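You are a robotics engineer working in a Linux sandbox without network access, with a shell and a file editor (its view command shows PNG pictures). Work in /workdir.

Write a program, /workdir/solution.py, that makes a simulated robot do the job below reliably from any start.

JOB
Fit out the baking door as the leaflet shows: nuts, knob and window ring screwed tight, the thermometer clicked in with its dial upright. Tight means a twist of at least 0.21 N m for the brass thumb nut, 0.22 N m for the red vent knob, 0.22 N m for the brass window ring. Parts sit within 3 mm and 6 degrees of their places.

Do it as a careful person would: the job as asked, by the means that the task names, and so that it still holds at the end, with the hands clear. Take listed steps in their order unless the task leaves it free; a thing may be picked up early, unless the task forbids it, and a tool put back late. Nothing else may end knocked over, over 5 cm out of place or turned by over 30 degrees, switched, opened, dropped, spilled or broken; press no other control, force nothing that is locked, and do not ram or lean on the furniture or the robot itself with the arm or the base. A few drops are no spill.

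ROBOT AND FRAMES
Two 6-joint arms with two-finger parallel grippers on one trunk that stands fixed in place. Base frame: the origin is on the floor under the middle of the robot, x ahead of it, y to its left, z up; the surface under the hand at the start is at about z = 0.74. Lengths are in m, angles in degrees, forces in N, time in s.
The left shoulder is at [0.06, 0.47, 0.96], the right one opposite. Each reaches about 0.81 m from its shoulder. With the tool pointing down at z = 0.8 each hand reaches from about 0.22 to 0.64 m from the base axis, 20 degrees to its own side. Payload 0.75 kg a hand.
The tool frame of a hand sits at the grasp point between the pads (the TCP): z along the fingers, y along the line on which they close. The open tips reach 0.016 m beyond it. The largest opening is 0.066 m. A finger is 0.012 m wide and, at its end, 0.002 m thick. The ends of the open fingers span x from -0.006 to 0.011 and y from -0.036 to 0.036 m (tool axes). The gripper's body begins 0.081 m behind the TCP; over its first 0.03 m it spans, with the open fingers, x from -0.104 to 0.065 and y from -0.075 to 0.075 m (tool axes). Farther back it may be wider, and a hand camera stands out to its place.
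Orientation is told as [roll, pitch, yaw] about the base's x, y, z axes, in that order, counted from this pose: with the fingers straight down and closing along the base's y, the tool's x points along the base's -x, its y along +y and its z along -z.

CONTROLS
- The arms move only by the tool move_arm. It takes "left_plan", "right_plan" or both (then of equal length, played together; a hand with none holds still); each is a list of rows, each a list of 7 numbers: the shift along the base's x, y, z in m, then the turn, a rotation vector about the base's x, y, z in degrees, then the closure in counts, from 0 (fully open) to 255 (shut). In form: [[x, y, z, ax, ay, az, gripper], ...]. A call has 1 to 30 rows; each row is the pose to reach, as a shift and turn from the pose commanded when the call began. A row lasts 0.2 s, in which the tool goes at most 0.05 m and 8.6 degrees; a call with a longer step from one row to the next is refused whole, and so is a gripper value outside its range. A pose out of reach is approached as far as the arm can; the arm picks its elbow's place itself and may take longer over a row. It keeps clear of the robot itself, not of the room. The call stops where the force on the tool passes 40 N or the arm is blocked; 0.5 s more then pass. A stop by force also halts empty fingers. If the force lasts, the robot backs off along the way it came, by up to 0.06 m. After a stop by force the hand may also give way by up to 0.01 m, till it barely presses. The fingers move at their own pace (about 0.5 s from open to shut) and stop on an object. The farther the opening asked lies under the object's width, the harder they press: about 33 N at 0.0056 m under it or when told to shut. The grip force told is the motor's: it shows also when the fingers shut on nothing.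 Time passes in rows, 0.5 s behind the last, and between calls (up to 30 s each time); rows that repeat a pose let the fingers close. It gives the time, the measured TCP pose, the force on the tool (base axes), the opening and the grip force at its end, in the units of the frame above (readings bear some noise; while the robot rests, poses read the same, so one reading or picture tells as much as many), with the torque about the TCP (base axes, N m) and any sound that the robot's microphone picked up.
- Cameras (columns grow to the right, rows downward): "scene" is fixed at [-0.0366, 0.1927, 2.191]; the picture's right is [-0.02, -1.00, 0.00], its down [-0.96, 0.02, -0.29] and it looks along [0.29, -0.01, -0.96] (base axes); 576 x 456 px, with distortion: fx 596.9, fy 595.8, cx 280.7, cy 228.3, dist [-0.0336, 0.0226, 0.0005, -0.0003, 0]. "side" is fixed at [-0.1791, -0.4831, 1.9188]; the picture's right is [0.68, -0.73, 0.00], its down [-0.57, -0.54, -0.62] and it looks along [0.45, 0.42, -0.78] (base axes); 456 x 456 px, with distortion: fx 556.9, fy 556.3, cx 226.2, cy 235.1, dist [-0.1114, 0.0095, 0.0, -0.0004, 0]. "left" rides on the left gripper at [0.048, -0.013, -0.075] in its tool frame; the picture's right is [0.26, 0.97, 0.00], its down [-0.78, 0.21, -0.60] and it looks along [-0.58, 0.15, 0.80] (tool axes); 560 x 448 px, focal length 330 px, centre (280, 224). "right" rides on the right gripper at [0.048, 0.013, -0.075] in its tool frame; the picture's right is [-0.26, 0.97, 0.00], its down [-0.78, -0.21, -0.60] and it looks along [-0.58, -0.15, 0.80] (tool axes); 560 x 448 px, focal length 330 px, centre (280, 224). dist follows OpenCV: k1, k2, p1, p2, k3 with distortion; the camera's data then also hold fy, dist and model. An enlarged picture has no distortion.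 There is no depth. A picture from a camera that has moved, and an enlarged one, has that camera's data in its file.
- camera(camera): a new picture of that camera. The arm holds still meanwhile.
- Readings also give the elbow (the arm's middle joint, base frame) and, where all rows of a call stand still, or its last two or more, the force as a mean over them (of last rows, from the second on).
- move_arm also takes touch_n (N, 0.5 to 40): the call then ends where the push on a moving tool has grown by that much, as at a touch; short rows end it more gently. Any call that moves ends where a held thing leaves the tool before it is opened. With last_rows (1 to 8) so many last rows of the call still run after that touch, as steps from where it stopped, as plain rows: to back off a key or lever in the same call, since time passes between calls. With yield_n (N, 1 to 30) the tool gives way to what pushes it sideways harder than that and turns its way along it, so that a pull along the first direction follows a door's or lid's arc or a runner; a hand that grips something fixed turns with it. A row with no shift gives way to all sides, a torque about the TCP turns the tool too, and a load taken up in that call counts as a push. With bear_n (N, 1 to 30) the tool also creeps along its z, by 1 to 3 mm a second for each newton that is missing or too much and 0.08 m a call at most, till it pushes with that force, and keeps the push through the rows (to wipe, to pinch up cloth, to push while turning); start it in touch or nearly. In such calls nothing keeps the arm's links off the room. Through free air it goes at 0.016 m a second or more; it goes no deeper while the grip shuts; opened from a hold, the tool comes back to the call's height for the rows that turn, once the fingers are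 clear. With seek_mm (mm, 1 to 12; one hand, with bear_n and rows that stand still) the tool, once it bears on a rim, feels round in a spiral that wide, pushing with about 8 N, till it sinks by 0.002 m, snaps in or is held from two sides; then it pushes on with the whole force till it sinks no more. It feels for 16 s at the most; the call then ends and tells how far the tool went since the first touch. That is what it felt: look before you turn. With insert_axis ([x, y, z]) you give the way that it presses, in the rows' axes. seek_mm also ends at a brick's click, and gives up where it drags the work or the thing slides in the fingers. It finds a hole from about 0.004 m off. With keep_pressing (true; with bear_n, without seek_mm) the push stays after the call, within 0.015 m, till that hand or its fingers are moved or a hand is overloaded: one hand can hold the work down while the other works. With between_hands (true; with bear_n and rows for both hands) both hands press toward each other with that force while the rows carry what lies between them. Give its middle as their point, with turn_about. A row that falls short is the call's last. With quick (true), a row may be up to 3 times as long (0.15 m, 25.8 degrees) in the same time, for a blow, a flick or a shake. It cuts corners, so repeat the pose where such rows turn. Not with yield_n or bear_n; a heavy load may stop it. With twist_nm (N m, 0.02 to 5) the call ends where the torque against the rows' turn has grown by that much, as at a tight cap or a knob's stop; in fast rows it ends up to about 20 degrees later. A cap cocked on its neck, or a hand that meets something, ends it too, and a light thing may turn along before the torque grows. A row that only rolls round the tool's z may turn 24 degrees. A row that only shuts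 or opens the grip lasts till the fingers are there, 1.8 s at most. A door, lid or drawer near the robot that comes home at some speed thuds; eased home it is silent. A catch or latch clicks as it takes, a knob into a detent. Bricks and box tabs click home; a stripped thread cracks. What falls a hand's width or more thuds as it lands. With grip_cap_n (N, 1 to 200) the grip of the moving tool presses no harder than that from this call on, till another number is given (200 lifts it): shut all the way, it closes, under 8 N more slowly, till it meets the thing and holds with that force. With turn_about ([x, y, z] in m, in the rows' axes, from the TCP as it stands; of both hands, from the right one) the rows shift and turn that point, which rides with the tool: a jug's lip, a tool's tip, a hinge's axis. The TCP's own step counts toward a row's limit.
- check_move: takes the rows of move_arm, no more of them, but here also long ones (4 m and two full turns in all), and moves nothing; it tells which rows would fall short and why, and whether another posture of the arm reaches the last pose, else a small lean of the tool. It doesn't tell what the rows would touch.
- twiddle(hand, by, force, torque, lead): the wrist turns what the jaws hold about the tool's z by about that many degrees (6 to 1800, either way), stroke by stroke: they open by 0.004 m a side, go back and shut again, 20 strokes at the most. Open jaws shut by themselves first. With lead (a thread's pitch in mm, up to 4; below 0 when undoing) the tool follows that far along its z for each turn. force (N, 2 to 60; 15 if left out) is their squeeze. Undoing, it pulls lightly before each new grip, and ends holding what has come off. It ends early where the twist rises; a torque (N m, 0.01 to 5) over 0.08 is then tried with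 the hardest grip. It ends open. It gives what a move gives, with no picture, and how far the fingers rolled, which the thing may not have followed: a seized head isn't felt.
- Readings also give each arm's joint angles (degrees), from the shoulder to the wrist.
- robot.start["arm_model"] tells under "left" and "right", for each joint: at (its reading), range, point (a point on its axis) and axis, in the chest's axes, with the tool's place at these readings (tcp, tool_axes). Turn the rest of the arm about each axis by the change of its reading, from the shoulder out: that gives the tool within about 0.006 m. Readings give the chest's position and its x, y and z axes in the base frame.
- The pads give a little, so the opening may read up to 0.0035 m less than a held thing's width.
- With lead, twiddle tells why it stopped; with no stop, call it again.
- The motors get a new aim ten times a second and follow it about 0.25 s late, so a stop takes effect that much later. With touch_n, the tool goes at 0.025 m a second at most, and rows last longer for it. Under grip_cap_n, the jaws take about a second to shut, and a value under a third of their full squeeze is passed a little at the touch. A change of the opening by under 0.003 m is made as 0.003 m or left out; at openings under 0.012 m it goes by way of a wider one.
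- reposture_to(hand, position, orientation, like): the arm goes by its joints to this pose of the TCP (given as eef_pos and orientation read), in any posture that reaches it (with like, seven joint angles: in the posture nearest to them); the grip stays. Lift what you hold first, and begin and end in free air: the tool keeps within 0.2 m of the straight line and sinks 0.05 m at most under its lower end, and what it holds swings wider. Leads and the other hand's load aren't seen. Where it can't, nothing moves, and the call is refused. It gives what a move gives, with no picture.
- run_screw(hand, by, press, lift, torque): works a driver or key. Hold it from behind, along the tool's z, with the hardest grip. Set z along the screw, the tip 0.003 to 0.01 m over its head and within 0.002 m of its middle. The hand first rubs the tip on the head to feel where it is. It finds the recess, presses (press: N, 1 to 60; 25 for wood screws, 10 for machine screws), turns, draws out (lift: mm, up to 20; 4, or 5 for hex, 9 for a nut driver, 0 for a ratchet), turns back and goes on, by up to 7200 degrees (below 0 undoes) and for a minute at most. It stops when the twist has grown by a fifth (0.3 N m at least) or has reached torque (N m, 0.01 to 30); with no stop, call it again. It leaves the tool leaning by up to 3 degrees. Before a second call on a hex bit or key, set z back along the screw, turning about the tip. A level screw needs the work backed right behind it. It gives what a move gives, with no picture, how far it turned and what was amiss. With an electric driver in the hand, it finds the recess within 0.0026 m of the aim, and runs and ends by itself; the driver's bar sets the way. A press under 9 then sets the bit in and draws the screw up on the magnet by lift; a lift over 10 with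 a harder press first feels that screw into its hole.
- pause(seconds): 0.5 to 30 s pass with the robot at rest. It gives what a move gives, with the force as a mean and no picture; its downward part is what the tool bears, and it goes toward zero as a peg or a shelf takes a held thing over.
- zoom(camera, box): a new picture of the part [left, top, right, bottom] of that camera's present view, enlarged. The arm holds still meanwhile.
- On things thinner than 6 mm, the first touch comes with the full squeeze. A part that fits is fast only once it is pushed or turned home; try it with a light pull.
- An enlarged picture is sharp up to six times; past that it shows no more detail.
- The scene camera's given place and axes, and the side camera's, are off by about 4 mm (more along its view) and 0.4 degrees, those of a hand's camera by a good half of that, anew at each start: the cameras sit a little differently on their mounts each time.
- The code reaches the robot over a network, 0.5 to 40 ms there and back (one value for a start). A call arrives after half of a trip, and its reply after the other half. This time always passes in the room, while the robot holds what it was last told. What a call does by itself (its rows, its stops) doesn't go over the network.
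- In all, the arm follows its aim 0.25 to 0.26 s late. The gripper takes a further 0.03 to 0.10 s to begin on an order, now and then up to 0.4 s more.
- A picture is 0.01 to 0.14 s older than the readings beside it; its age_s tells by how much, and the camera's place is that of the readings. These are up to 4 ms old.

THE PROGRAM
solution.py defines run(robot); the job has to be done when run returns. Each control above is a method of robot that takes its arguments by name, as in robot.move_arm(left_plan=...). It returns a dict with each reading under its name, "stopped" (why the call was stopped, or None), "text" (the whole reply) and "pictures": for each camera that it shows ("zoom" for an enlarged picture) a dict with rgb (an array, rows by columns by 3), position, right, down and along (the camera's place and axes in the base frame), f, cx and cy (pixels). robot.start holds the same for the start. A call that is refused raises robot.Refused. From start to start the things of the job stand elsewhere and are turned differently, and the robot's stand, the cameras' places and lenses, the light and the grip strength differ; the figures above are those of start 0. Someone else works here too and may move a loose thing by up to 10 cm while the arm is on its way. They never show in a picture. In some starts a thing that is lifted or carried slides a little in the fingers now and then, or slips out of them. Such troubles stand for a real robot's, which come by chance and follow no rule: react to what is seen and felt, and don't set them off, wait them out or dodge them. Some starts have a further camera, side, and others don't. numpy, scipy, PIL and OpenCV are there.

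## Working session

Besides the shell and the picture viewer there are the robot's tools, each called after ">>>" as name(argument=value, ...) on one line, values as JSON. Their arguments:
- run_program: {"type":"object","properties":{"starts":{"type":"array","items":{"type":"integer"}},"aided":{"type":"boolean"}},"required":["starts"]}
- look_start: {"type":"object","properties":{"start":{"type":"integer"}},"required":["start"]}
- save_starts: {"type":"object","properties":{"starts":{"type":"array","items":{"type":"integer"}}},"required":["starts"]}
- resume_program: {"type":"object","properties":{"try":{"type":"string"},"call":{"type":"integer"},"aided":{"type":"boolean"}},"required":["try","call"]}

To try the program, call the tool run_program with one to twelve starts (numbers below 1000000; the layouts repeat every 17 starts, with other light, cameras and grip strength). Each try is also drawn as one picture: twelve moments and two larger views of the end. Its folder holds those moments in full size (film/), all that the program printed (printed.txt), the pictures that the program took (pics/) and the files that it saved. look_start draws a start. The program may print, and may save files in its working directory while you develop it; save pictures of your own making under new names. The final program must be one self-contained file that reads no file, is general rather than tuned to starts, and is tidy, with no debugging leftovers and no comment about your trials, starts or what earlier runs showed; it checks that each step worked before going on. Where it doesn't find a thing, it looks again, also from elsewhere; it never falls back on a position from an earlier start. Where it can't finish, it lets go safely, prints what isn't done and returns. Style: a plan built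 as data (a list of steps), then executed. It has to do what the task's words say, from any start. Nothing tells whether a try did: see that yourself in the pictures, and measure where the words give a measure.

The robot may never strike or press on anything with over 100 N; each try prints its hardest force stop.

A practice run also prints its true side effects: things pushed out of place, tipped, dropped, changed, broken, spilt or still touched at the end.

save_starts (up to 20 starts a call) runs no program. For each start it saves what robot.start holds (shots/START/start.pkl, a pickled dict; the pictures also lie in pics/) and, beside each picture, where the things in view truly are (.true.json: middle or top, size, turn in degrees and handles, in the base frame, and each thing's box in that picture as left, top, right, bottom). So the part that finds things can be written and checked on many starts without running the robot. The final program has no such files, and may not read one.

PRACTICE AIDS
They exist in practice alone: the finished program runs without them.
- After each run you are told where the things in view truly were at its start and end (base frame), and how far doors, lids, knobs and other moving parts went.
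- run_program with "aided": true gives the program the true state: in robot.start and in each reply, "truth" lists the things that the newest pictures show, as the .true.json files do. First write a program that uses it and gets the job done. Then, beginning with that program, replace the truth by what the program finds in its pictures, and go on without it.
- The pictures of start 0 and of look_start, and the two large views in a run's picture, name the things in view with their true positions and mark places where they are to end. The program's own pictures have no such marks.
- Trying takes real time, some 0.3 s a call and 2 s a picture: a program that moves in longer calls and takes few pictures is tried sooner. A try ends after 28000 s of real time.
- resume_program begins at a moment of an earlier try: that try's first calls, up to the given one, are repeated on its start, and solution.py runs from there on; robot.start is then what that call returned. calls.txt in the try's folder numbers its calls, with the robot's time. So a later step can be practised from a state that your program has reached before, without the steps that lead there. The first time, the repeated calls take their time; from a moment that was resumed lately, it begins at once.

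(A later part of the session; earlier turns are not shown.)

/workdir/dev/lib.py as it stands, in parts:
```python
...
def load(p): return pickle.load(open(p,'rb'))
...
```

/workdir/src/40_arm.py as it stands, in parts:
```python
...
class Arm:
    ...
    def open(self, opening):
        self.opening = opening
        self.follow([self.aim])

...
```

>>> run_program(starts=[3,7,11,14,15,16])

```text
start 3: the program ran to its end; ended at 160 s after 98 calls; force stops 0; side effects: none; picture: runs/012_start3/film.png
truly, at the start (base frame, m): long ceramic spacer middle [0.239, 0.455, 0.758], turned -114.0 degrees; long ceramic spacer middle [0.714, 0.367, 0.758], turned -126.0 degrees; wooden handle bar middle [0.491, 0.537, 0.751], turned -107.0 degrees; steel vent disc middle [0.3, -0.21, 0.749], turned 166.0 degrees; short brass collar middle [0.503, -0.348, 0.748], turned -85.0 degrees; round sight glass middle [0.416, -0.249, 0.746], turned -12.0 degrees; stepped ceramic bush middle [0.686, -0.171, 0.754], turned 99.0 degrees; brass thumb nut middle [0.404, 0.583, 0.748], turned -167.0 degrees; brass thumb nut middle [0.242, 0.362, 0.748], turned 50.0 degrees; red vent knob middle [0.42, -0.342, 0.75], turned -10.0 degrees; brass window ring middle [0.409, -0.173, 0.752], turned 164.0 degrees; oven thermometer middle [0.352, 0.455, 0.767], turned -10.0 degrees; baking door middle [0.395, 0.09, 0.791], turned -90.0 degrees; leaflet middle [0.697, 0.116, 0.873], turned -93.0 degrees
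truly, at the end (base frame, m): long ceramic spacer middle [0.239, 0.455, 0.758], turned -114.0 degrees; long ceramic spacer middle [0.714, 0.367, 0.758], turned -126.0 degrees; wooden handle bar middle [0.491, 0.537, 0.751], turned -107.0 degrees; steel vent disc middle [0.3, -0.21, 0.749], turned 166.0 degrees; short brass collar middle [0.503, -0.348, 0.748], turned -85.0 degrees; round sight glass middle [0.416, -0.249, 0.746], turned -12.0 degrees; stepped ceramic bush middle [0.686, -0.171, 0.754], turned 99.0 degrees; brass thumb nut middle [0.404, 0.583, 0.748], turned -167.0 degrees; brass thumb nut middle [0.242, 0.362, 0.748], turned 50.0 degrees; red vent knob middle [0.42, -0.342, 0.75], turned -10.0 degrees; brass window ring middle [0.409, -0.173, 0.752], turned 164.0 degrees; oven thermometer middle [0.352, 0.455, 0.767], turned -10.0 degrees; leaflet middle [0.697, 0.116, 0.873], turned -93.0 degrees; red sealing ring middle [0.35, -0.98, 0.755], turned -90.0 degrees; baking door middle [0.395, 0.09, 0.791], turned -90.0 degrees
98 calls 371 s

start 7: the program ran to its end; ended at 165 s after 97 calls; force stops 0; side effects: none; picture: runs/012_start7/film.png
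truly, at the start (base frame, m): long ceramic spacer middle [0.247, 0.277, 0.758], turned 31.0 degrees; long ceramic spacer middle [0.393, 0.249, 0.758], turned -92.0 degrees; wooden handle bar middle [0.602, 0.335, 0.751], turned 168.0 degrees; steel vent disc middle [0.6, -0.323, 0.749], turned -100.0 degrees; short brass collar middle [0.23, -0.478, 0.748], turned -135.0 degrees; round sight glass middle [0.471, -0.308, 0.746], turned -123.0 degrees; stepped ceramic bush middle [0.62, -0.142, 0.754], turned 80.0 degrees; brass thumb nut middle [0.297, 0.239, 0.748], turned -164.0 degrees; brass thumb nut middle [0.544, 0.412, 0.748], turned -24.0 degrees; red vent knob middle [0.463, -0.469, 0.75], turned 68.0 degrees; brass window ring middle [0.375, -0.265, 0.752], turned 172.0 degrees; oven thermometer middle [0.382, 0.319, 0.767], turned 96.0 degrees; baking door middle [0.395, -0.01, 0.791], turned -90.0 degrees; leaflet middle [0.758, -0.033, 0.873], turned -90.0 degrees
truly, at the end (base frame, m): long ceramic spacer middle [0.247, 0.277, 0.758], turned 31.0 degrees; long ceramic spacer middle [0.393, 0.249, 0.758], turned -92.0 degrees; wooden handle bar middle [0.602, 0.335, 0.751], turned 168.0 degrees; steel vent disc middle [0.6, -0.323, 0.749], turned -100.0 degrees; short brass collar middle [0.23, -0.478, 0.748], turned -135.0 degrees; round sight glass middle [0.471, -0.308, 0.746], turned -123.0 degrees; stepped ceramic bush middle [0.62, -0.142, 0.754], turned 80.0 degrees; brass thumb nut middle [0.297, 0.239, 0.748], turned -164.0 degrees; brass thumb nut middle [0.544, 0.412, 0.748], turned -24.0 degrees; red vent knob middle [0.463, -0.469, 0.75], turned 68.0 degrees; brass window ring middle [0.375, -0.265, 0.752], turned 172.0 degrees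; oven thermometer middle [0.382, 0.319, 0.767], turned 96.0 degrees; leaflet middle [0.758, -0.033, 0.873], turned -90.0 degrees; red sealing ring middle [0.35, -1.08, 0.755], turned -90.0 degrees; baking door middle [0.395, -0.01, 0.791], turned -90.0 degrees
97 calls 384 s

start 11: the program ran to its end; ended at 25 s after 10 calls; force stops 0; side effects: none; picture: runs/012_start11/film.png
truly, at the start (base frame, m): long ceramic spacer middle [0.59, 0.315, 0.758], turned 167.0 degrees; long ceramic spacer middle [0.39, 0.555, 0.758], turned -75.0 degrees; wooden handle bar middle [0.652, 0.467, 0.751], turned -44.0 degrees; steel vent disc middle [0.499, -0.379, 0.749], turned 4.0 degrees; short brass collar middle [0.332, -0.236, 0.748], turned -123.0 degrees; round sight glass middle [0.444, -0.151, 0.746], turned -131.0 degrees; stepped ceramic bush middle [0.661, -0.16, 0.754], turned 170.0 degrees; brass thumb nut middle [0.521, 0.381, 0.748], turned -132.0 degrees; brass thumb nut middle [0.397, 0.38, 0.748], turned 59.0 degrees; red vent knob middle [0.553, -0.165, 0.75], turned -2.0 degrees; brass window ring middle [0.615, -0.405, 0.752], turned -112.0 degrees; oven thermometer middle [0.46, 0.485, 0.778], turned -90.0 degrees; baking door middle [0.495, 0.09, 0.791], turned -90.0 degrees
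truly, at the end (base frame, m): long ceramic spacer middle [0.59, 0.315, 0.758], turned 167.0 degrees; long ceramic spacer middle [0.39, 0.555, 0.758], turned -75.0 degrees; wooden handle bar middle [0.652, 0.467, 0.751], turned -44.0 degrees; steel vent disc middle [0.499, -0.379, 0.749], turned 4.0 degrees; short brass collar middle [0.332, -0.236, 0.748], turned -123.0 degrees; round sight glass middle [0.444, -0.151, 0.746], turned -131.0 degrees; stepped ceramic bush middle [0.661, -0.16, 0.754], turned 170.0 degrees; brass thumb nut middle [0.521, 0.381, 0.748], turned -132.0 degrees; brass thumb nut middle [0.397, 0.38, 0.748], turned 59.0 degrees; red vent knob middle [0.553, -0.165, 0.75], turned -2.0 degrees; brass window ring middle [0.615, -0.405, 0.752], turned -112.0 degrees; oven thermometer middle [0.46, 0.485, 0.778], turned -90.0 degrees; baking door middle [0.495, 0.09, 0.791], turned -90.0 degrees; leaflet middle [0.853, 0.049, 0.873], turned -92.0 degrees
 in follow
    _follow(self, out, **o)
    ~~~~~~~^^^^^^^^^^^^^^^^
  File "solution.py", line 737, in follow
    reply = self.robot.move_arm(**{f"{self.side}_plan": rows}, **options)
  File "solution.py", line 1741, in g
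    r = f(**k); _N[0] += 1
           ~~~~~~~~~~~~^^
Refused: row 1 steps farther than a row can; nothing moved

9 calls 66 s

start 14: the program ran to its end; ended at 70 s after 40 calls; force stops 0; side effects: none; picture: runs/012_start14/film.png
truly, at the start (base frame, m): long ceramic spacer middle [0.278, 0.382, 0.758], turned 81.0 degrees; long ceramic spacer middle [0.423, 0.642, 0.758], turned -66.0 degrees; wooden handle bar middle [0.583, 0.405, 0.751], turned -11.0 degrees; steel vent disc middle [0.349, -0.122, 0.749], turned -83.0 degrees; short brass collar middle [0.482, -0.092, 0.748], turned 63.0 degrees; round sight glass middle [0.626, -0.248, 0.746], turned 134.0 degrees; stepped ceramic bush middle [0.46, -0.349, 0.754], turned -40.0 degrees; brass thumb nut middle [0.401, 0.372, 0.748], turned -158.0 degrees; brass thumb nut middle [0.419, 0.44, 0.748], turned -164.0 degrees; red vent knob middle [0.471, -0.217, 0.75], turned 116.0 degrees; brass window ring middle [0.588, -0.105, 0.752], turned -79.0 degrees; oven thermometer middle [0.34, 0.45, 0.767], turned 99.0 degrees; baking door middle [0.445, 0.14, 0.791], turned -90.0 degrees
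truly, at the end (base frame, m): long ceramic spacer middle [0.278, 0.382, 0.758], turned 81.0 degrees; long ceramic spacer middle [0.423, 0.642, 0.758], turned -66.0 degrees; wooden handle bar middle [0.583, 0.405, 0.751], turned -11.0 degrees; steel vent disc middle [0.349, -0.122, 0.749], turned -83.0 degrees; short brass collar middle [0.482, -0.092, 0.748], turned 63.0 degrees; round sight glass middle [0.626, -0.248, 0.746], turned 134.0 degrees; stepped ceramic bush middle [0.46, -0.349, 0.754], turned -40.0 degrees; brass thumb nut middle [0.401, 0.372, 0.748], turned -158.0 degrees; brass thumb nut middle [0.419, 0.44, 0.748], turned -164.0 degrees; red vent knob middle [0.471, -0.217, 0.75], turned 116.0 degrees; brass window ring middle [0.588, -0.105, 0.752], turned -79.0 degrees; oven thermometer middle [0.34, 0.45, 0.767], turned 99.0 degrees; baking door middle [0.445, 0.14, 0.791], turned -90.0 degrees; leaflet middle [0.812, 0.077, 0.873], turned -94.0 degrees; red sealing ring middle [0.4, -0.93, 0.755], turned -90.0 degrees
 in follow
    _follow(self, out, **o)
    ~~~~~~~^^^^^^^^^^^^^^^^
  File "solution.py", line 737, in follow
    reply = self.robot.move_arm(**{f"{self.side}_plan": rows}, **options)
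  File "solution.py", line 1741, in g
    r = f(**k); _N[0] += 1
           ~~~~~~~~~~~~^^
Refused: row 1 steps farther than a row can; nothing moved

39 calls 160 s

start 15: the program ran to its end; ended at 37 s after 19 calls; force stops 0; side effects: none; picture: runs/012_start15/film.png
truly, at the start (base frame, m): long ceramic spacer middle [0.292, 0.308, 0.758], turned -17.0 degrees; long ceramic spacer middle [0.453, 0.266, 0.758], turned -146.0 degrees; wooden handle bar middle [0.491, 0.48, 0.751], turned -61.0 degrees; steel vent disc middle [0.35, -0.228, 0.749], turned 146.0 degrees; short brass collar middle [0.448, -0.308, 0.748], turned 147.0 degrees; round sight glass middle [0.49, -0.36, 0.746], turned 177.0 degrees; stepped ceramic bush middle [0.365, -0.335, 0.754], turned -154.0 degrees; brass thumb nut middle [0.523, 0.284, 0.748], turned -63.0 degrees; brass thumb nut middle [0.625, 0.428, 0.748], turned -152.0 degrees; red vent knob middle [0.661, -0.301, 0.75], turned 112.0 degrees; brass window ring middle [0.503, -0.229, 0.752], turned 15.0 degrees; oven thermometer middle [0.323, 0.528, 0.767], turned 132.0 degrees; baking door middle [0.445, 0.04, 0.791], turned -90.0 degrees; leaflet middle [0.772, 0.123, 0.873], turned -86.0 degrees
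truly, at the end (base frame, m): long ceramic spacer middle [0.292, 0.308, 0.758], turned -17.0 degrees; long ceramic spacer middle [0.453, 0.266, 0.758], turned -146.0 degrees; wooden handle bar middle [0.491, 0.48, 0.751], turned -61.0 degrees; steel vent disc middle [0.35, -0.228, 0.749], turned 146.0 degrees; short brass collar middle [0.448, -0.308, 0.748], turned 147.0 degrees; round sight glass middle [0.49, -0.36, 0.746], turned 177.0 degrees; stepped ceramic bush middle [0.365, -0.335, 0.754], turned -154.0 degrees; brass thumb nut middle [0.523, 0.284, 0.748], turned -63.0 degrees; brass thumb nut middle [0.625, 0.428, 0.748], turned -152.0 degrees; red vent knob middle [0.661, -0.301, 0.75], turned 112.0 degrees; brass window ring middle [0.503, -0.229, 0.752], turned 15.0 degrees; oven thermometer middle [0.323, 0.528, 0.767], turned 132.0 degrees; baking door middle [0.445, 0.04, 0.791], turned -90.0 degrees; leaflet middle [0.772, 0.123, 0.873], turned -86.0 degrees
 in follow
    _follow(self, out, **o)
    ~~~~~~~^^^^^^^^^^^^^^^^
  File "solution.py", line 737, in follow
    reply = self.robot.move_arm(**{f"{self.side}_plan": rows}, **options)
  File "solution.py", line 1741, in g
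    r = f(**k); _N[0] += 1
           ~~~~~~~~~~~~^^
Refused: row 1 steps farther than a row can; nothing moved

18 calls 89 s

start 16: the program ran to its end; ended at 160 s after 97 calls; force stops 0; side effects: none; picture: runs/012_start16/film.png
truly, at the start (base frame, m): long ceramic spacer middle [0.37, 0.57, 0.758], turned -92.0 degrees; long ceramic spacer middle [0.468, 0.443, 0.758], turned 4.0 degrees; wooden handle bar middle [0.593, 0.426, 0.751], turned -82.0 degrees; steel vent disc middle [0.314, -0.18, 0.749], turned 23.0 degrees; short brass collar middle [0.249, -0.312, 0.748], turned 14.0 degrees; round sight glass middle [0.424, -0.169, 0.746], turned -158.0 degrees; stepped ceramic bush middle [0.454, -0.236, 0.754], turned 75.0 degrees; brass thumb nut middle [0.46, 0.37, 0.748], turned -39.0 degrees; brass thumb nut middle [0.388, 0.344, 0.748], turned 56.0 degrees; red vent knob middle [0.616, -0.237, 0.75], turned -154.0 degrees; brass window ring middle [0.415, -0.356, 0.752], turned -125.0 degrees; oven thermometer middle [0.364, 0.413, 0.767], turned -9.0 degrees; baking door middle [0.395, 0.09, 0.791], turned -90.0 degrees
truly, at the end (base frame, m): long ceramic spacer middle [0.37, 0.57, 0.758], turned -92.0 degrees; long ceramic spacer middle [0.468, 0.443, 0.758], turned 4.0 degrees; wooden handle bar middle [0.593, 0.426, 0.751], turned -82.0 degrees; steel vent disc middle [0.314, -0.18, 0.749], turned 23.0 degrees; short brass collar middle [0.249, -0.312, 0.748], turned 14.0 degrees; round sight glass middle [0.424, -0.169, 0.746], turned -158.0 degrees; stepped ceramic bush middle [0.454, -0.236, 0.754], turned 75.0 degrees; brass thumb nut middle [0.46, 0.37, 0.748], turned -39.0 degrees; brass thumb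 nut middle [0.388, 0.344, 0.748], turned 56.0 degrees; red vent knob middle [0.616, -0.237, 0.75], turned -154.0 degrees; brass window ring middle [0.415, -0.356, 0.752], turned -125.0 degrees; oven thermometer middle [0.364, 0.413, 0.767], turned -9.0 degrees; baking door middle [0.395, 0.09, 0.791], turned -90.0 degrees; leaflet middle [0.751, 0.179, 0.873], turned -93.0 degrees
97 calls 371 s
```

```bash
cd /workdir; head -12 runs/012_start11/dev.txt | cut -c1-200; grep -B3 -A12 Traceback runs/012_start11/dev.txt | cut -c1-150 | head -30; python3 - <<'E'
import pickle,numpy as np
np.set_printoptions(precision=3,suppress=True,linewidth=200)
for s in (11,15):
    R=pickle.load(open(f'runs/012_start{s}/raw.pkl','rb'));n,name,k,r,t=R[-1];P=np.array(list(k.values())[0]);print(len(P),P[-3:],r['left_joint angles'],r['right_joint angles'])
E
grep -h "mode" runs/012_start{3,7,16}/dev.txt | cut -c9-260 | sed 's/sink \[[^]]*\]//'; tail -25 runs/012_start3/dev.txt | cut -c1-300
```

```text
[0 0] start [0.34 0.08 0.99] [0.6, 0.5, 0.0]
[1 1] reposture [-0.2  0.2  1.7 -0.2  0.   0.1]
[3 9]   swing l 1 q [78.  1. 96. -0. 84. -0.] miss [-1.55  2.03  7.4   1.39 -0.19  0.1 ]
[3 9] start [ 0.44 -0.3   1.02] [-0.1, 0.7, 0.1]
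[4 10] reposture [-0.1 -0.1  0.8  0.1 -0.1 -0. ]
[5 15]   swing r 1 q [-78.   1.  96.  -0.  84.  -0.] miss [ 2.15 -1.83  8.4  -1.21 -0.57 -0.2 ]
[7 23]   swing r 1 q [40. 40. 57. -6. 81. 65.] miss [ 0.54  2.18 18.2   1.1  -1.21  0.05]
[8 24]   glide r z 900.0 miss [ 2.24  2.88  7.9   0.91 -0.9   0.11] w 65.9
[9 25]   glide r z 880.0 miss [ 3.74  2.58 20.4   1.66 -1.67  0.22] w 65.9
[9 25] Traceback (most recent call last):
  File "solution.py", line 1846, in run
    A.shift(*(miss + share * back for share in ((0.8, 1, 0.5, 0.15, 0), (0.8, 1, 1, 0.6, 0.3, 0.15, 0.07, 0.02, 0), (0.9, 1.2, .3, 0))[mode])); out.append(A.miss(g) * 1e3)
[7 23]   swing r 1 q [40. 40. 57. -6. 81. 65.] miss [ 0.54  2.18 18.2   1.1  -1.21  0.05]
[8 24]   glide r z 900.0 miss [ 2.24  2.88  7.9   0.91 -0.9   0.11] w 65.9
[9 25]   glide r z 880.0 miss [ 3.74  2.58 20.4   1.66 -1.67  0.22] w 65.9
[9 25] Traceback (most recent call last):
  File "solution.py", line 1846, in run
    A.shift(*(miss + share * back for share in ((0.8, 1, 0.5, 0.15, 0), (0.8, 1, 1, 0.6, 0.3, 0.15, 0.07, 0.02, 0), (0.9, 1.2, .3, 0))[mode])); out.ap
    ~~~~~~~^^^^^^^^^^^^^^^^^^^^^^^^^^^^^^^^^^^^^^^^^^^^^^^^^^^^^^^^^^^^^^^^^^^^^^^^^^^^^^^^^^^^^^^^^^^^^^^^^^^^^^^^^^^^^^^^^^^^^^^^^^^^^^^^^^^
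  File "solution.py", line 756, in shift
    self.follow([self.aim.shifted(shift) for shift in shifts])
    ~~~~~~~~~~~^^^^^^^^^^^^^^^^^^^^^^^^^^^^^^^^^^^^^^^^^^^^^^^
  File "solution.py", line 1822, in follow
    _follow(self, out, **o)
    ~~~~~~~^^^^^^^^^^^^^^^^
  File "solution.py", line 737, in follow
    reply = self.robot.move_arm(**{f"{self.side}_plan": rows}, **options)
  File "solution.py", line 1741, in g
3 [[-0.004 -0.004 -0.029 -2.285  2.652 -0.12   0.   ]
 [-0.004 -0.003 -0.044 -2.086  2.521 -0.044  0.   ]
 [-0.003 -0.002 -0.047 -1.819  2.257 -0.02   0.   ]] [-77.8, 0.8, 0.0, 96.1, 0.1, 84.4, 0.1] [40.7, 43.1, 0.0, 62.4, -6.6, 73.9, 66.0]
3 [[-0.003 -0.003 -0.031 -2.019  2.518 -0.126  0.   ]
 [-0.003 -0.003 -0.045 -2.026  2.459 -0.048  0.   ]
 [-0.003 -0.002 -0.048 -1.869  2.234 -0.013  0.   ]] [-78.0, 0.8, 0.0, 96.0, -0.4, 84.3, -0.3] [39.6, 44.1, 0.0, 63.2, 22.7, 71.4, -84.2]
mode 0 q [-36.  21.  99.   2.  57. -19.]  [[1.4, 0.5, 0.4], [0.3, 0.8, -0.6], [-0.8, 0.2, 0.1], [0.7, 0.2, 0.3], [0.3, -0.0, -4.4], [1.0, -0.1, -8.5]]
mode 1 q [ -43.   18.  106.   18.   72. -134.]  [[1.0, 1.8, 0.2], [-0.5, -1.2, -0.6], [0.1, -0.3, 2.1], [-0.1, 0.2, -1.1], [-0.5, 0.2, -3.9], [0.1, -0.3, -7.2]]
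mode 2 q [ 10.   7. 122.  19.  53. -95.]  [[-0.5, 0.4, -0.6], [1.0, 0.9, 1.2], [0.4, -0.3, -1.5], [-0.3, -0.5, 1.0], [-0.3, 0.0, -4.3], [-1.4, -0.1, -8.3]]
mode 0 q [  1.   0. 128.   2.  52. -85.]  [[-1.0, 0.5, 0.4], [0.5, -0.1, 0.7], [-0.2, -0.2, -0.5], [-0.5, 0.0, 0.0], [-1.3, 0.1, -4.0], [-0.6, 0.0, -8.5]]
mode 1 q [-24.  16. 110.  25.  45. -68.]  [[-0.3, -1.0, 0.2], [-0.3, -0.0, 0.0], [-0.2, -0.1, -0.1], [-0.6, 0.5, 0.4], [-0.7, 0.7, -3.6], [-0.3, 0.6, -7.7]]
 mode 2 q [-45.  -7. 139.  22.  44. -81.]  [[0.4, 0.5, -0.1], [-1.0, 0.6, 0.9], [-0.7, -1.4, -0.7], [-0.1, 0.4, -0.1], [0.1, 0.2, -4.8], [-0.1, 0.5, -8.1]]
 mode 0 q [ 18.  19. 104.  -8.  44.  26.]  [[0.4, -0.2, 0.7], [0.2, -0.0, -0.2], [0.7, -0.0, -0.7], [-0.6, 0.3, 0.3], [0.1, 0.2, -4.7], [-0.3, 0.4, -8.2]]
 mode 1 q [  7.  17. 105.  -8.  59.  82.]  [[0.5, -0.0, -0.1], [-0.1, 0.9, -0.3], [-0.2, -0.3, -0.1], [0.4, -0.9, 0.6], [-0.1, 0.0, -4.0], [0.4, -0.2, -8.0]]
 mode 2 q [ -7.  -5. 135.  -1.  51.  67.]  [[0.8, 0.8, 0.7], [-1.4, -0.6, 0.6], [1.9, 0.4, -1.4], [-0.1, 0.8, 0.4], [1.1, 1.0, -4.4], [1.0, 1.1, -7.9]]
mode 0 q [ -29.   32.   83.   26.   67. -100.]  [[-1.1, 1.4, -9.9], [0.3, -0.8, 0.7], [-0.3, 0.4, 0.3], [0.2, 0.4, -0.3], [0.4, -0.1, -4.3], [0.7, -0.1, -8.4]]
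mode 1 q [-34. -10. 143.   4.  29.  -8.]  [[0.9, 1.6, -0.1], [0.2, -0.1, -0.4], [-0.7, -0.3, 0.3], [0.4, 0.4, -0.5], [0.2, -0.1, -4.5], [-0.3, 0.3, -8.6]]
mode 2 q [-14.  13. 111.  -0.  58.  96.]  [[0.7, 0.7, -0.7], [-0.8, 0.2, -0.1], [0.3, -0.6, -0.4], [-0.1, 0.1, 0.0], [-0.3, 0.3, -4.4], [0.5, 0.1, -8.9]]
mode 0 q [-58.  38.  69.  -2.  80. 157.]  [[0.6, 0.5, -0.9], [0.3, -0.3, 0.8], [-0.1, 0.1, -0.1], [-0.3, 0.2, -0.8], [-0.1, -0.1, -4.4], [-0.2, -0.2, -8.5]]
 mode 1 q [ -9.  -1. 132. -18.  55. 114.]  [[-0.4, 0.4, 0.6], [0.7, -0.1, 0.0], [0.2, -0.1, 0.7], [-0.7, -0.3, -0.3], [0.4, 0.0, -3.8], [0.4, 0.0, -7.6]]
 mode 2 q [ -4.  16. 107.  -8.  66. 138.]  [[-0.2, 1.6, -0.3], [0.1, -0.0, 0.4], [-0.0, 0.2, 0.6], [0.4, -0.5, -0.3], [0.2, 0.5, -3.9], [-0.4, 0.8, -8.3]]
 mode 0 q [-32.  -3. 133.  -2.  50.  36.]  [[0.1, 1.1, 0.4], [-0.5, -0.6, -0.1], [0.2, 0.1, -0.6], [0.8, -0.1, 0.1], [0.2, 0.0, -4.4], [0.3, 0.2, -8.8]]
 mode 1 q [-22.   2. 127. -15.  51.  90.]  [[0.4, 1.8, 0.2], [0.0, -0.1, -0.7], [0.6, 0.3, 0.3], [-0.2, -0.0, 0.7], [-0.3, -0.1, -3.1], [0.0, 0.2, -7.7]]
 mode 2 q [-10.   7. 122. -25.  44.  75.]  [[0.6, 1.0, 0.1], [-0.9, -0.3, 0.0], [0.2, 0.1, -0.6], [0.5, -0.2, 0.4], [0.2, -0.1, -4.5], [0.8, 0.1, -7.8]]
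mode 0 q [-15.  -6. 136.   3.  45. -23.]  [[-0.1, 0.6, -0.6], [-0.1, 0.2, 0.1], [-0.4, -0.3, 0.4], [0.8, 0.6, -0.9], [0.1, 0.0, -4.0], [0.0, 0.2, -8.5]]
mode 1 q [  1. -11. 142.  -8.  49.  84.]  [[-0.4, 0.6, 0.8], [-0.1, -0.0, -0.1], [0.1, -0.0, -0.4], [0.2, -0.0, -0.0], [-0.0, 0.5, -4.5], [0.0, 0.2, -8.6]]
mode 2 q [ 54.  12. 115. -17.  69. 138.]  [[-0.1, 0.2, -1.1], [-0.5, -0.0, 0.4], [-0.7, -0.1, 0.1], [0.2, -0.5, 0.4], [-0.2, -0.4, -4.4], [-1.1, -0.0, -7.9]]
mode 0 q [ 28.  -7. 141. -29.  41.  84.]  [[-0.1, -0.4, -0.6], [-0.2, 0.5, 0.6], [-0.3, 0.1, -0.4], [0.7, 0.2, 0.8], [-0.3, -0.2, -3.9], [0.2, 0.8, -8.0]]
mode 1 q [ 24.  25.  96. -28.  55.  82.]  [[-0.3, 2.3, -0.1], [-0.1, -0.4, -0.3], [0.2, -0.1, 0.7], [-0.2, 0.7, -0.5], [0.6, 0.7, -3.7], [0.2, 0.4, -8.0]]
 mode 2 q [ 47.   8. 119.  -1.  50.  16.]  [[-1.1, 1.5, -0.6], [-0.3, -0.7, 0.4], [-0.0, 0.6, -0.1], [-0.4, 0.0, 0.0], [-0.7, 0.3, -4.0], [-0.4, 0.6, -8.3]]
 mode 0 q [-11.   2. 126.  -9.  49.  64.]  [[-0.3, 1.9, -0.1], [0.6, -0.1, 0.3], [-0.9, 0.2, -0.1], [1.2, -0.4, 0.1], [0.4, -0.0, -4.0], [0.8, 0.1, -8.2]]
 mode 1 q [ 26. -16. 147.  -3.  42.  14.]  [[-0.6, 0.9, 0.3], [0.0, 0.1, -0.4], [0.2, 0.3, -0.4], [-0.1, -0.2, 0.8], [1.0, 0.6, -3.5], [0.1, 0.2, -7.5]]
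 mode 2 q [ 37.  11. 115.   1.  47.  -6.]  [[-1.4, 1.0, 0.6], [-0.3, 0.5, -0.4], [0.1, -0.0, -0.3], [0.4, -0.3, 0.7], [-0.1, 0.6, -3.6], [0.0, 0.5, -7.6]]
[95 156]   slide [-0. -0. -4.] went [ 1.1   1.   -4.4   0.03 -0.1   0.  ] F [ 1.3 -1.4  3.9]
[96 156]   slide [-0. -0. -4.] went [-0.1  0.1 -3.5  0.  -0.   0.1] F [ 0.6 -0.1  4. ]
[96 156] mode 2 q [ -7.  -5. 135.  -1.  51.  67.] sink [ 0.    1.47  0.83 -0.04 -2.3   0.06] [[0.8, 0.8, 0.7], [-1.4, -0.6, 0.6], [1.9, 0.4, -1.4], [-0.1, 0.8, 0.4], [1.1, 1.0, -4.4], [1.0, 1.1, -7.9]]
[97 158]   glide l z 910.0 miss [ 1.63 -0.07  4.1  -0.42 -0.86 -0.05] w 66.0
[98 160] None time: 160.2
left_eef_pos: [0.6426, 0.3888, 0.904]
left_orientation: [-0.2, -0.8, -72.8]
left_ft_force: [-10.5, 1.6, -0.4]
left_torque: [-0.02, -0.24, -0.02]
left_grip_width: 0.066
left_grip_force: 0.1
left_joint angles: [7.7, 62.5, 0.0, 16.4, 0.7, 101.0, -65.1]
left_elbow: [0.351, 0.4311, 1.0461]
left hand out of reach, approached as far as the arm can: row 8 (row 8: the arm is stretched; short by 0.032 m and 0.0 degrees)
right_eef_pos: [0.1346, -0.8178, 1.0264]
right_orientation: [-0.2, 0.5, -77.9]
right_ft_force: [0.4, -0.7, -0.6]
right_torque: [0.02, -0.01, -0.04]
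right_grip_width: 0.066
right_grip_force: 0.1
right_joint angles: [-77.8, 0.0, 0.0, 96.5, -0.2, 84.0, 0.1]
right_elbow: [0.0731, -0.528, 1.2597]
left joints allow a turn about the tool's z of: [110.0, -240.0]
chest position: [0.0, -0.0, 0.96]
chest axes: [[1.0, 0.0, 0.0], [0.0, 1.0, 0.0], [0.0, 0.0, 1.0]]
```

```bash
cd /workdir && ls -la src dev runs | head -120 && wc -l src/*
```

```text
dev:
total 94832
drwxr-xr-x 2 agent agent     4096 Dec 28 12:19 .
drwxr-xr-x 9 agent agent     4096 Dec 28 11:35 ..
-rw-r--r-- 1 agent agent      716 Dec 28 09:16 a1.py
-rw-r--r-- 1 agent agent     7721 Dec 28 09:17 a2.out
-rw-r--r-- 1 agent agent     2603 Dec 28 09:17 a2.py
-rw-r--r-- 1 agent agent     2456 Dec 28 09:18 a3.py
-rw-r--r-- 1 agent agent      569 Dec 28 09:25 a4.py
-rw-r--r-- 1 agent agent     1554 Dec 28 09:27 a5.py
-rw-r--r-- 1 agent agent     1662 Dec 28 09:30 a6.py
-rw-r--r-- 1 agent agent      765 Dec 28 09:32 a7.py
-rw-r--r-- 1 agent agent     3230 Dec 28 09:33 a8.py
-rw-r--r-- 1 agent agent     2437 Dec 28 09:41 b1.py
-rw-r--r-- 1 agent agent     2433 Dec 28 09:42 b2.py
-rw-r--r-- 1 agent agent     2546 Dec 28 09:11 base0.py
-rw-r--r-- 1 agent agent      411 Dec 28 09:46 build.py
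-rw-r--r-- 1 agent agent      891 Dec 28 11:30 c1.py
-rw-r--r-- 1 agent agent      575 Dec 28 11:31 c2.py
-rw-r--r-- 1 agent agent     3595 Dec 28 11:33 c3.py
-rw-r--r-- 1 agent agent     1281 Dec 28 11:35 c4.py
-rw-r--r-- 1 agent agent     1509 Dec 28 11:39 c5.py
-rw-r--r-- 1 agent agent     2045 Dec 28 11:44 c6.py
-rw-r--r-- 1 agent agent     3276 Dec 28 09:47 e1.py
-rw-r--r-- 1 agent agent     1737 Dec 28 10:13 e2.py
-rw-r--r-- 1 agent agent     7125 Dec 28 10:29 e3.py
-rw-r--r-- 1 agent agent     1232 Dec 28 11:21 e4.py
-rw-r--r-- 1 agent agent     3348 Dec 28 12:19 e5.py
-rw-r--r-- 1 agent agent     1309 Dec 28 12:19 fake.py
-rw-r--r-- 1 agent agent     5661 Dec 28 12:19 hooks.py
-rw-r--r-- 1 agent agent      459 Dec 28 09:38 lib.py
-rw-r--r-- 1 agent agent      413 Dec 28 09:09 mont.py
-rw-r--r-- 1 agent agent 96963809 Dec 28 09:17 pnp.pkl
-rw-r--r-- 1 agent agent     1155 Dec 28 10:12 show.py
-rw-r--r-- 1 agent agent     1061 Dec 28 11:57 t1.py

runs:
total 128
drwxr-xr-x 32 agent agent 4096 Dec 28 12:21 .
drwxr-xr-x  9 agent agent 4096 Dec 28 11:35 ..
drwxr-xr-x  4 agent agent 4096 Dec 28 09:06 002_start0
drwxr-xr-x  4 agent agent 4096 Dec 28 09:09 003_start11
drwxr-xr-x  4 agent agent 4096 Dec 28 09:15 004_start0
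drwxr-xr-x  4 agent agent 4096 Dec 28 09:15 004_start12
drwxr-xr-x  4 agent agent 4096 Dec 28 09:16 004_start2
drwxr-xr-x  4 agent agent 4096 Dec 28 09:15 004_start7
drwxr-xr-x  4 agent agent 4096 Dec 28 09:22 005_start1
drwxr-xr-x  4 agent agent 4096 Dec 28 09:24 005_start2
drwxr-xr-x  4 agent agent 4096 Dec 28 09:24 005_start5
drwxr-xr-x  4 agent agent 4096 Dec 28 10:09 006_start1
drwxr-xr-x  4 agent agent 4096 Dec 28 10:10 006_start7
drwxr-xr-x  4 agent agent 4096 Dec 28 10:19 007_start3
drwxr-xr-x  4 agent agent 4096 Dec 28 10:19 007_start5
drwxr-xr-x  4 agent agent 4096 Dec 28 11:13 008_start1
drwxr-xr-x  4 agent agent 4096 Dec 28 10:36 008_start11
drwxr-xr-x  4 agent agent 4096 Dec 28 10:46 008_start12
drwxr-xr-x  4 agent agent 4096 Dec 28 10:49 008_start13
drwxr-xr-x  4 agent agent 4096 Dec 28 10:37 008_start2
drwxr-xr-x  4 agent agent 4096 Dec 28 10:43 008_start3
drwxr-xr-x  4 agent agent 4096 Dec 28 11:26 009_start5
drwxr-xr-x  4 agent agent 4096 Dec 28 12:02 011_start1
drwxr-xr-x  4 agent agent 4096 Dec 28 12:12 011_start11
drwxr-xr-x  4 agent agent 4096 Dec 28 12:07 011_start3
drwxr-xr-x  4 agent agent 4096 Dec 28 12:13 011_start7
drwxr-xr-x  4 agent agent 4096 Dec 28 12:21 012_start11
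drwxr-xr-x  4 agent agent 4096 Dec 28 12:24 012_start14
drwxr-xr-x  4 agent agent 4096 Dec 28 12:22 012_start15
drwxr-xr-x  4 agent agent 4096 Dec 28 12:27 012_start16
drwxr-xr-x  4 agent agent 4096 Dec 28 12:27 012_start3
drwxr-xr-x  4 agent agent 4096 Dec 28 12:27 012_start7

src:
total 108
drwxr-xr-x 2 agent agent  4096 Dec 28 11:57 .
drwxr-xr-x 9 agent agent  4096 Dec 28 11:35 ..
-rw-r--r-- 1 agent agent  3389 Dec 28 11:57 00_head.py
-rw-r--r-- 1 agent agent  3006 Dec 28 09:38 10_chain.py
-rw-r--r-- 1 agent agent 13130 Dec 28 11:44 20_view.py
-rw-r--r-- 1 agent agent  7792 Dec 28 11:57 30_shapes.py
-rw-r--r-- 1 agent agent  3136 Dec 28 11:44 35_kinds.py
-rw-r--r-- 1 agent agent 11387 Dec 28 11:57 40_arm.py
-rw-r--r-- 1 agent agent  8933 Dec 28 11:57 50_scan.py
-rw-r--r-- 1 agent agent  9163 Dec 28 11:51 60_room.py
-rw-r--r-- 1 agent agent  9135 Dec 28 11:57 70_hands.py
-rw-r--r-- 1 agent agent 10918 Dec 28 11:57 80_job.py
-rw-r--r-- 1 agent agent  1730 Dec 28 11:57 90_plan.py
  120 src/00_head.py
   63 src/10_chain.py
  255 src/20_view.py
  161 src/30_shapes.py
   66 src/35_kinds.py
  237 src/40_arm.py
  141 src/50_scan.py
  186 src/60_room.py
  201 src/70_hands.py
  254 src/80_job.py
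   44 src/90_plan.py
 1728 total
```

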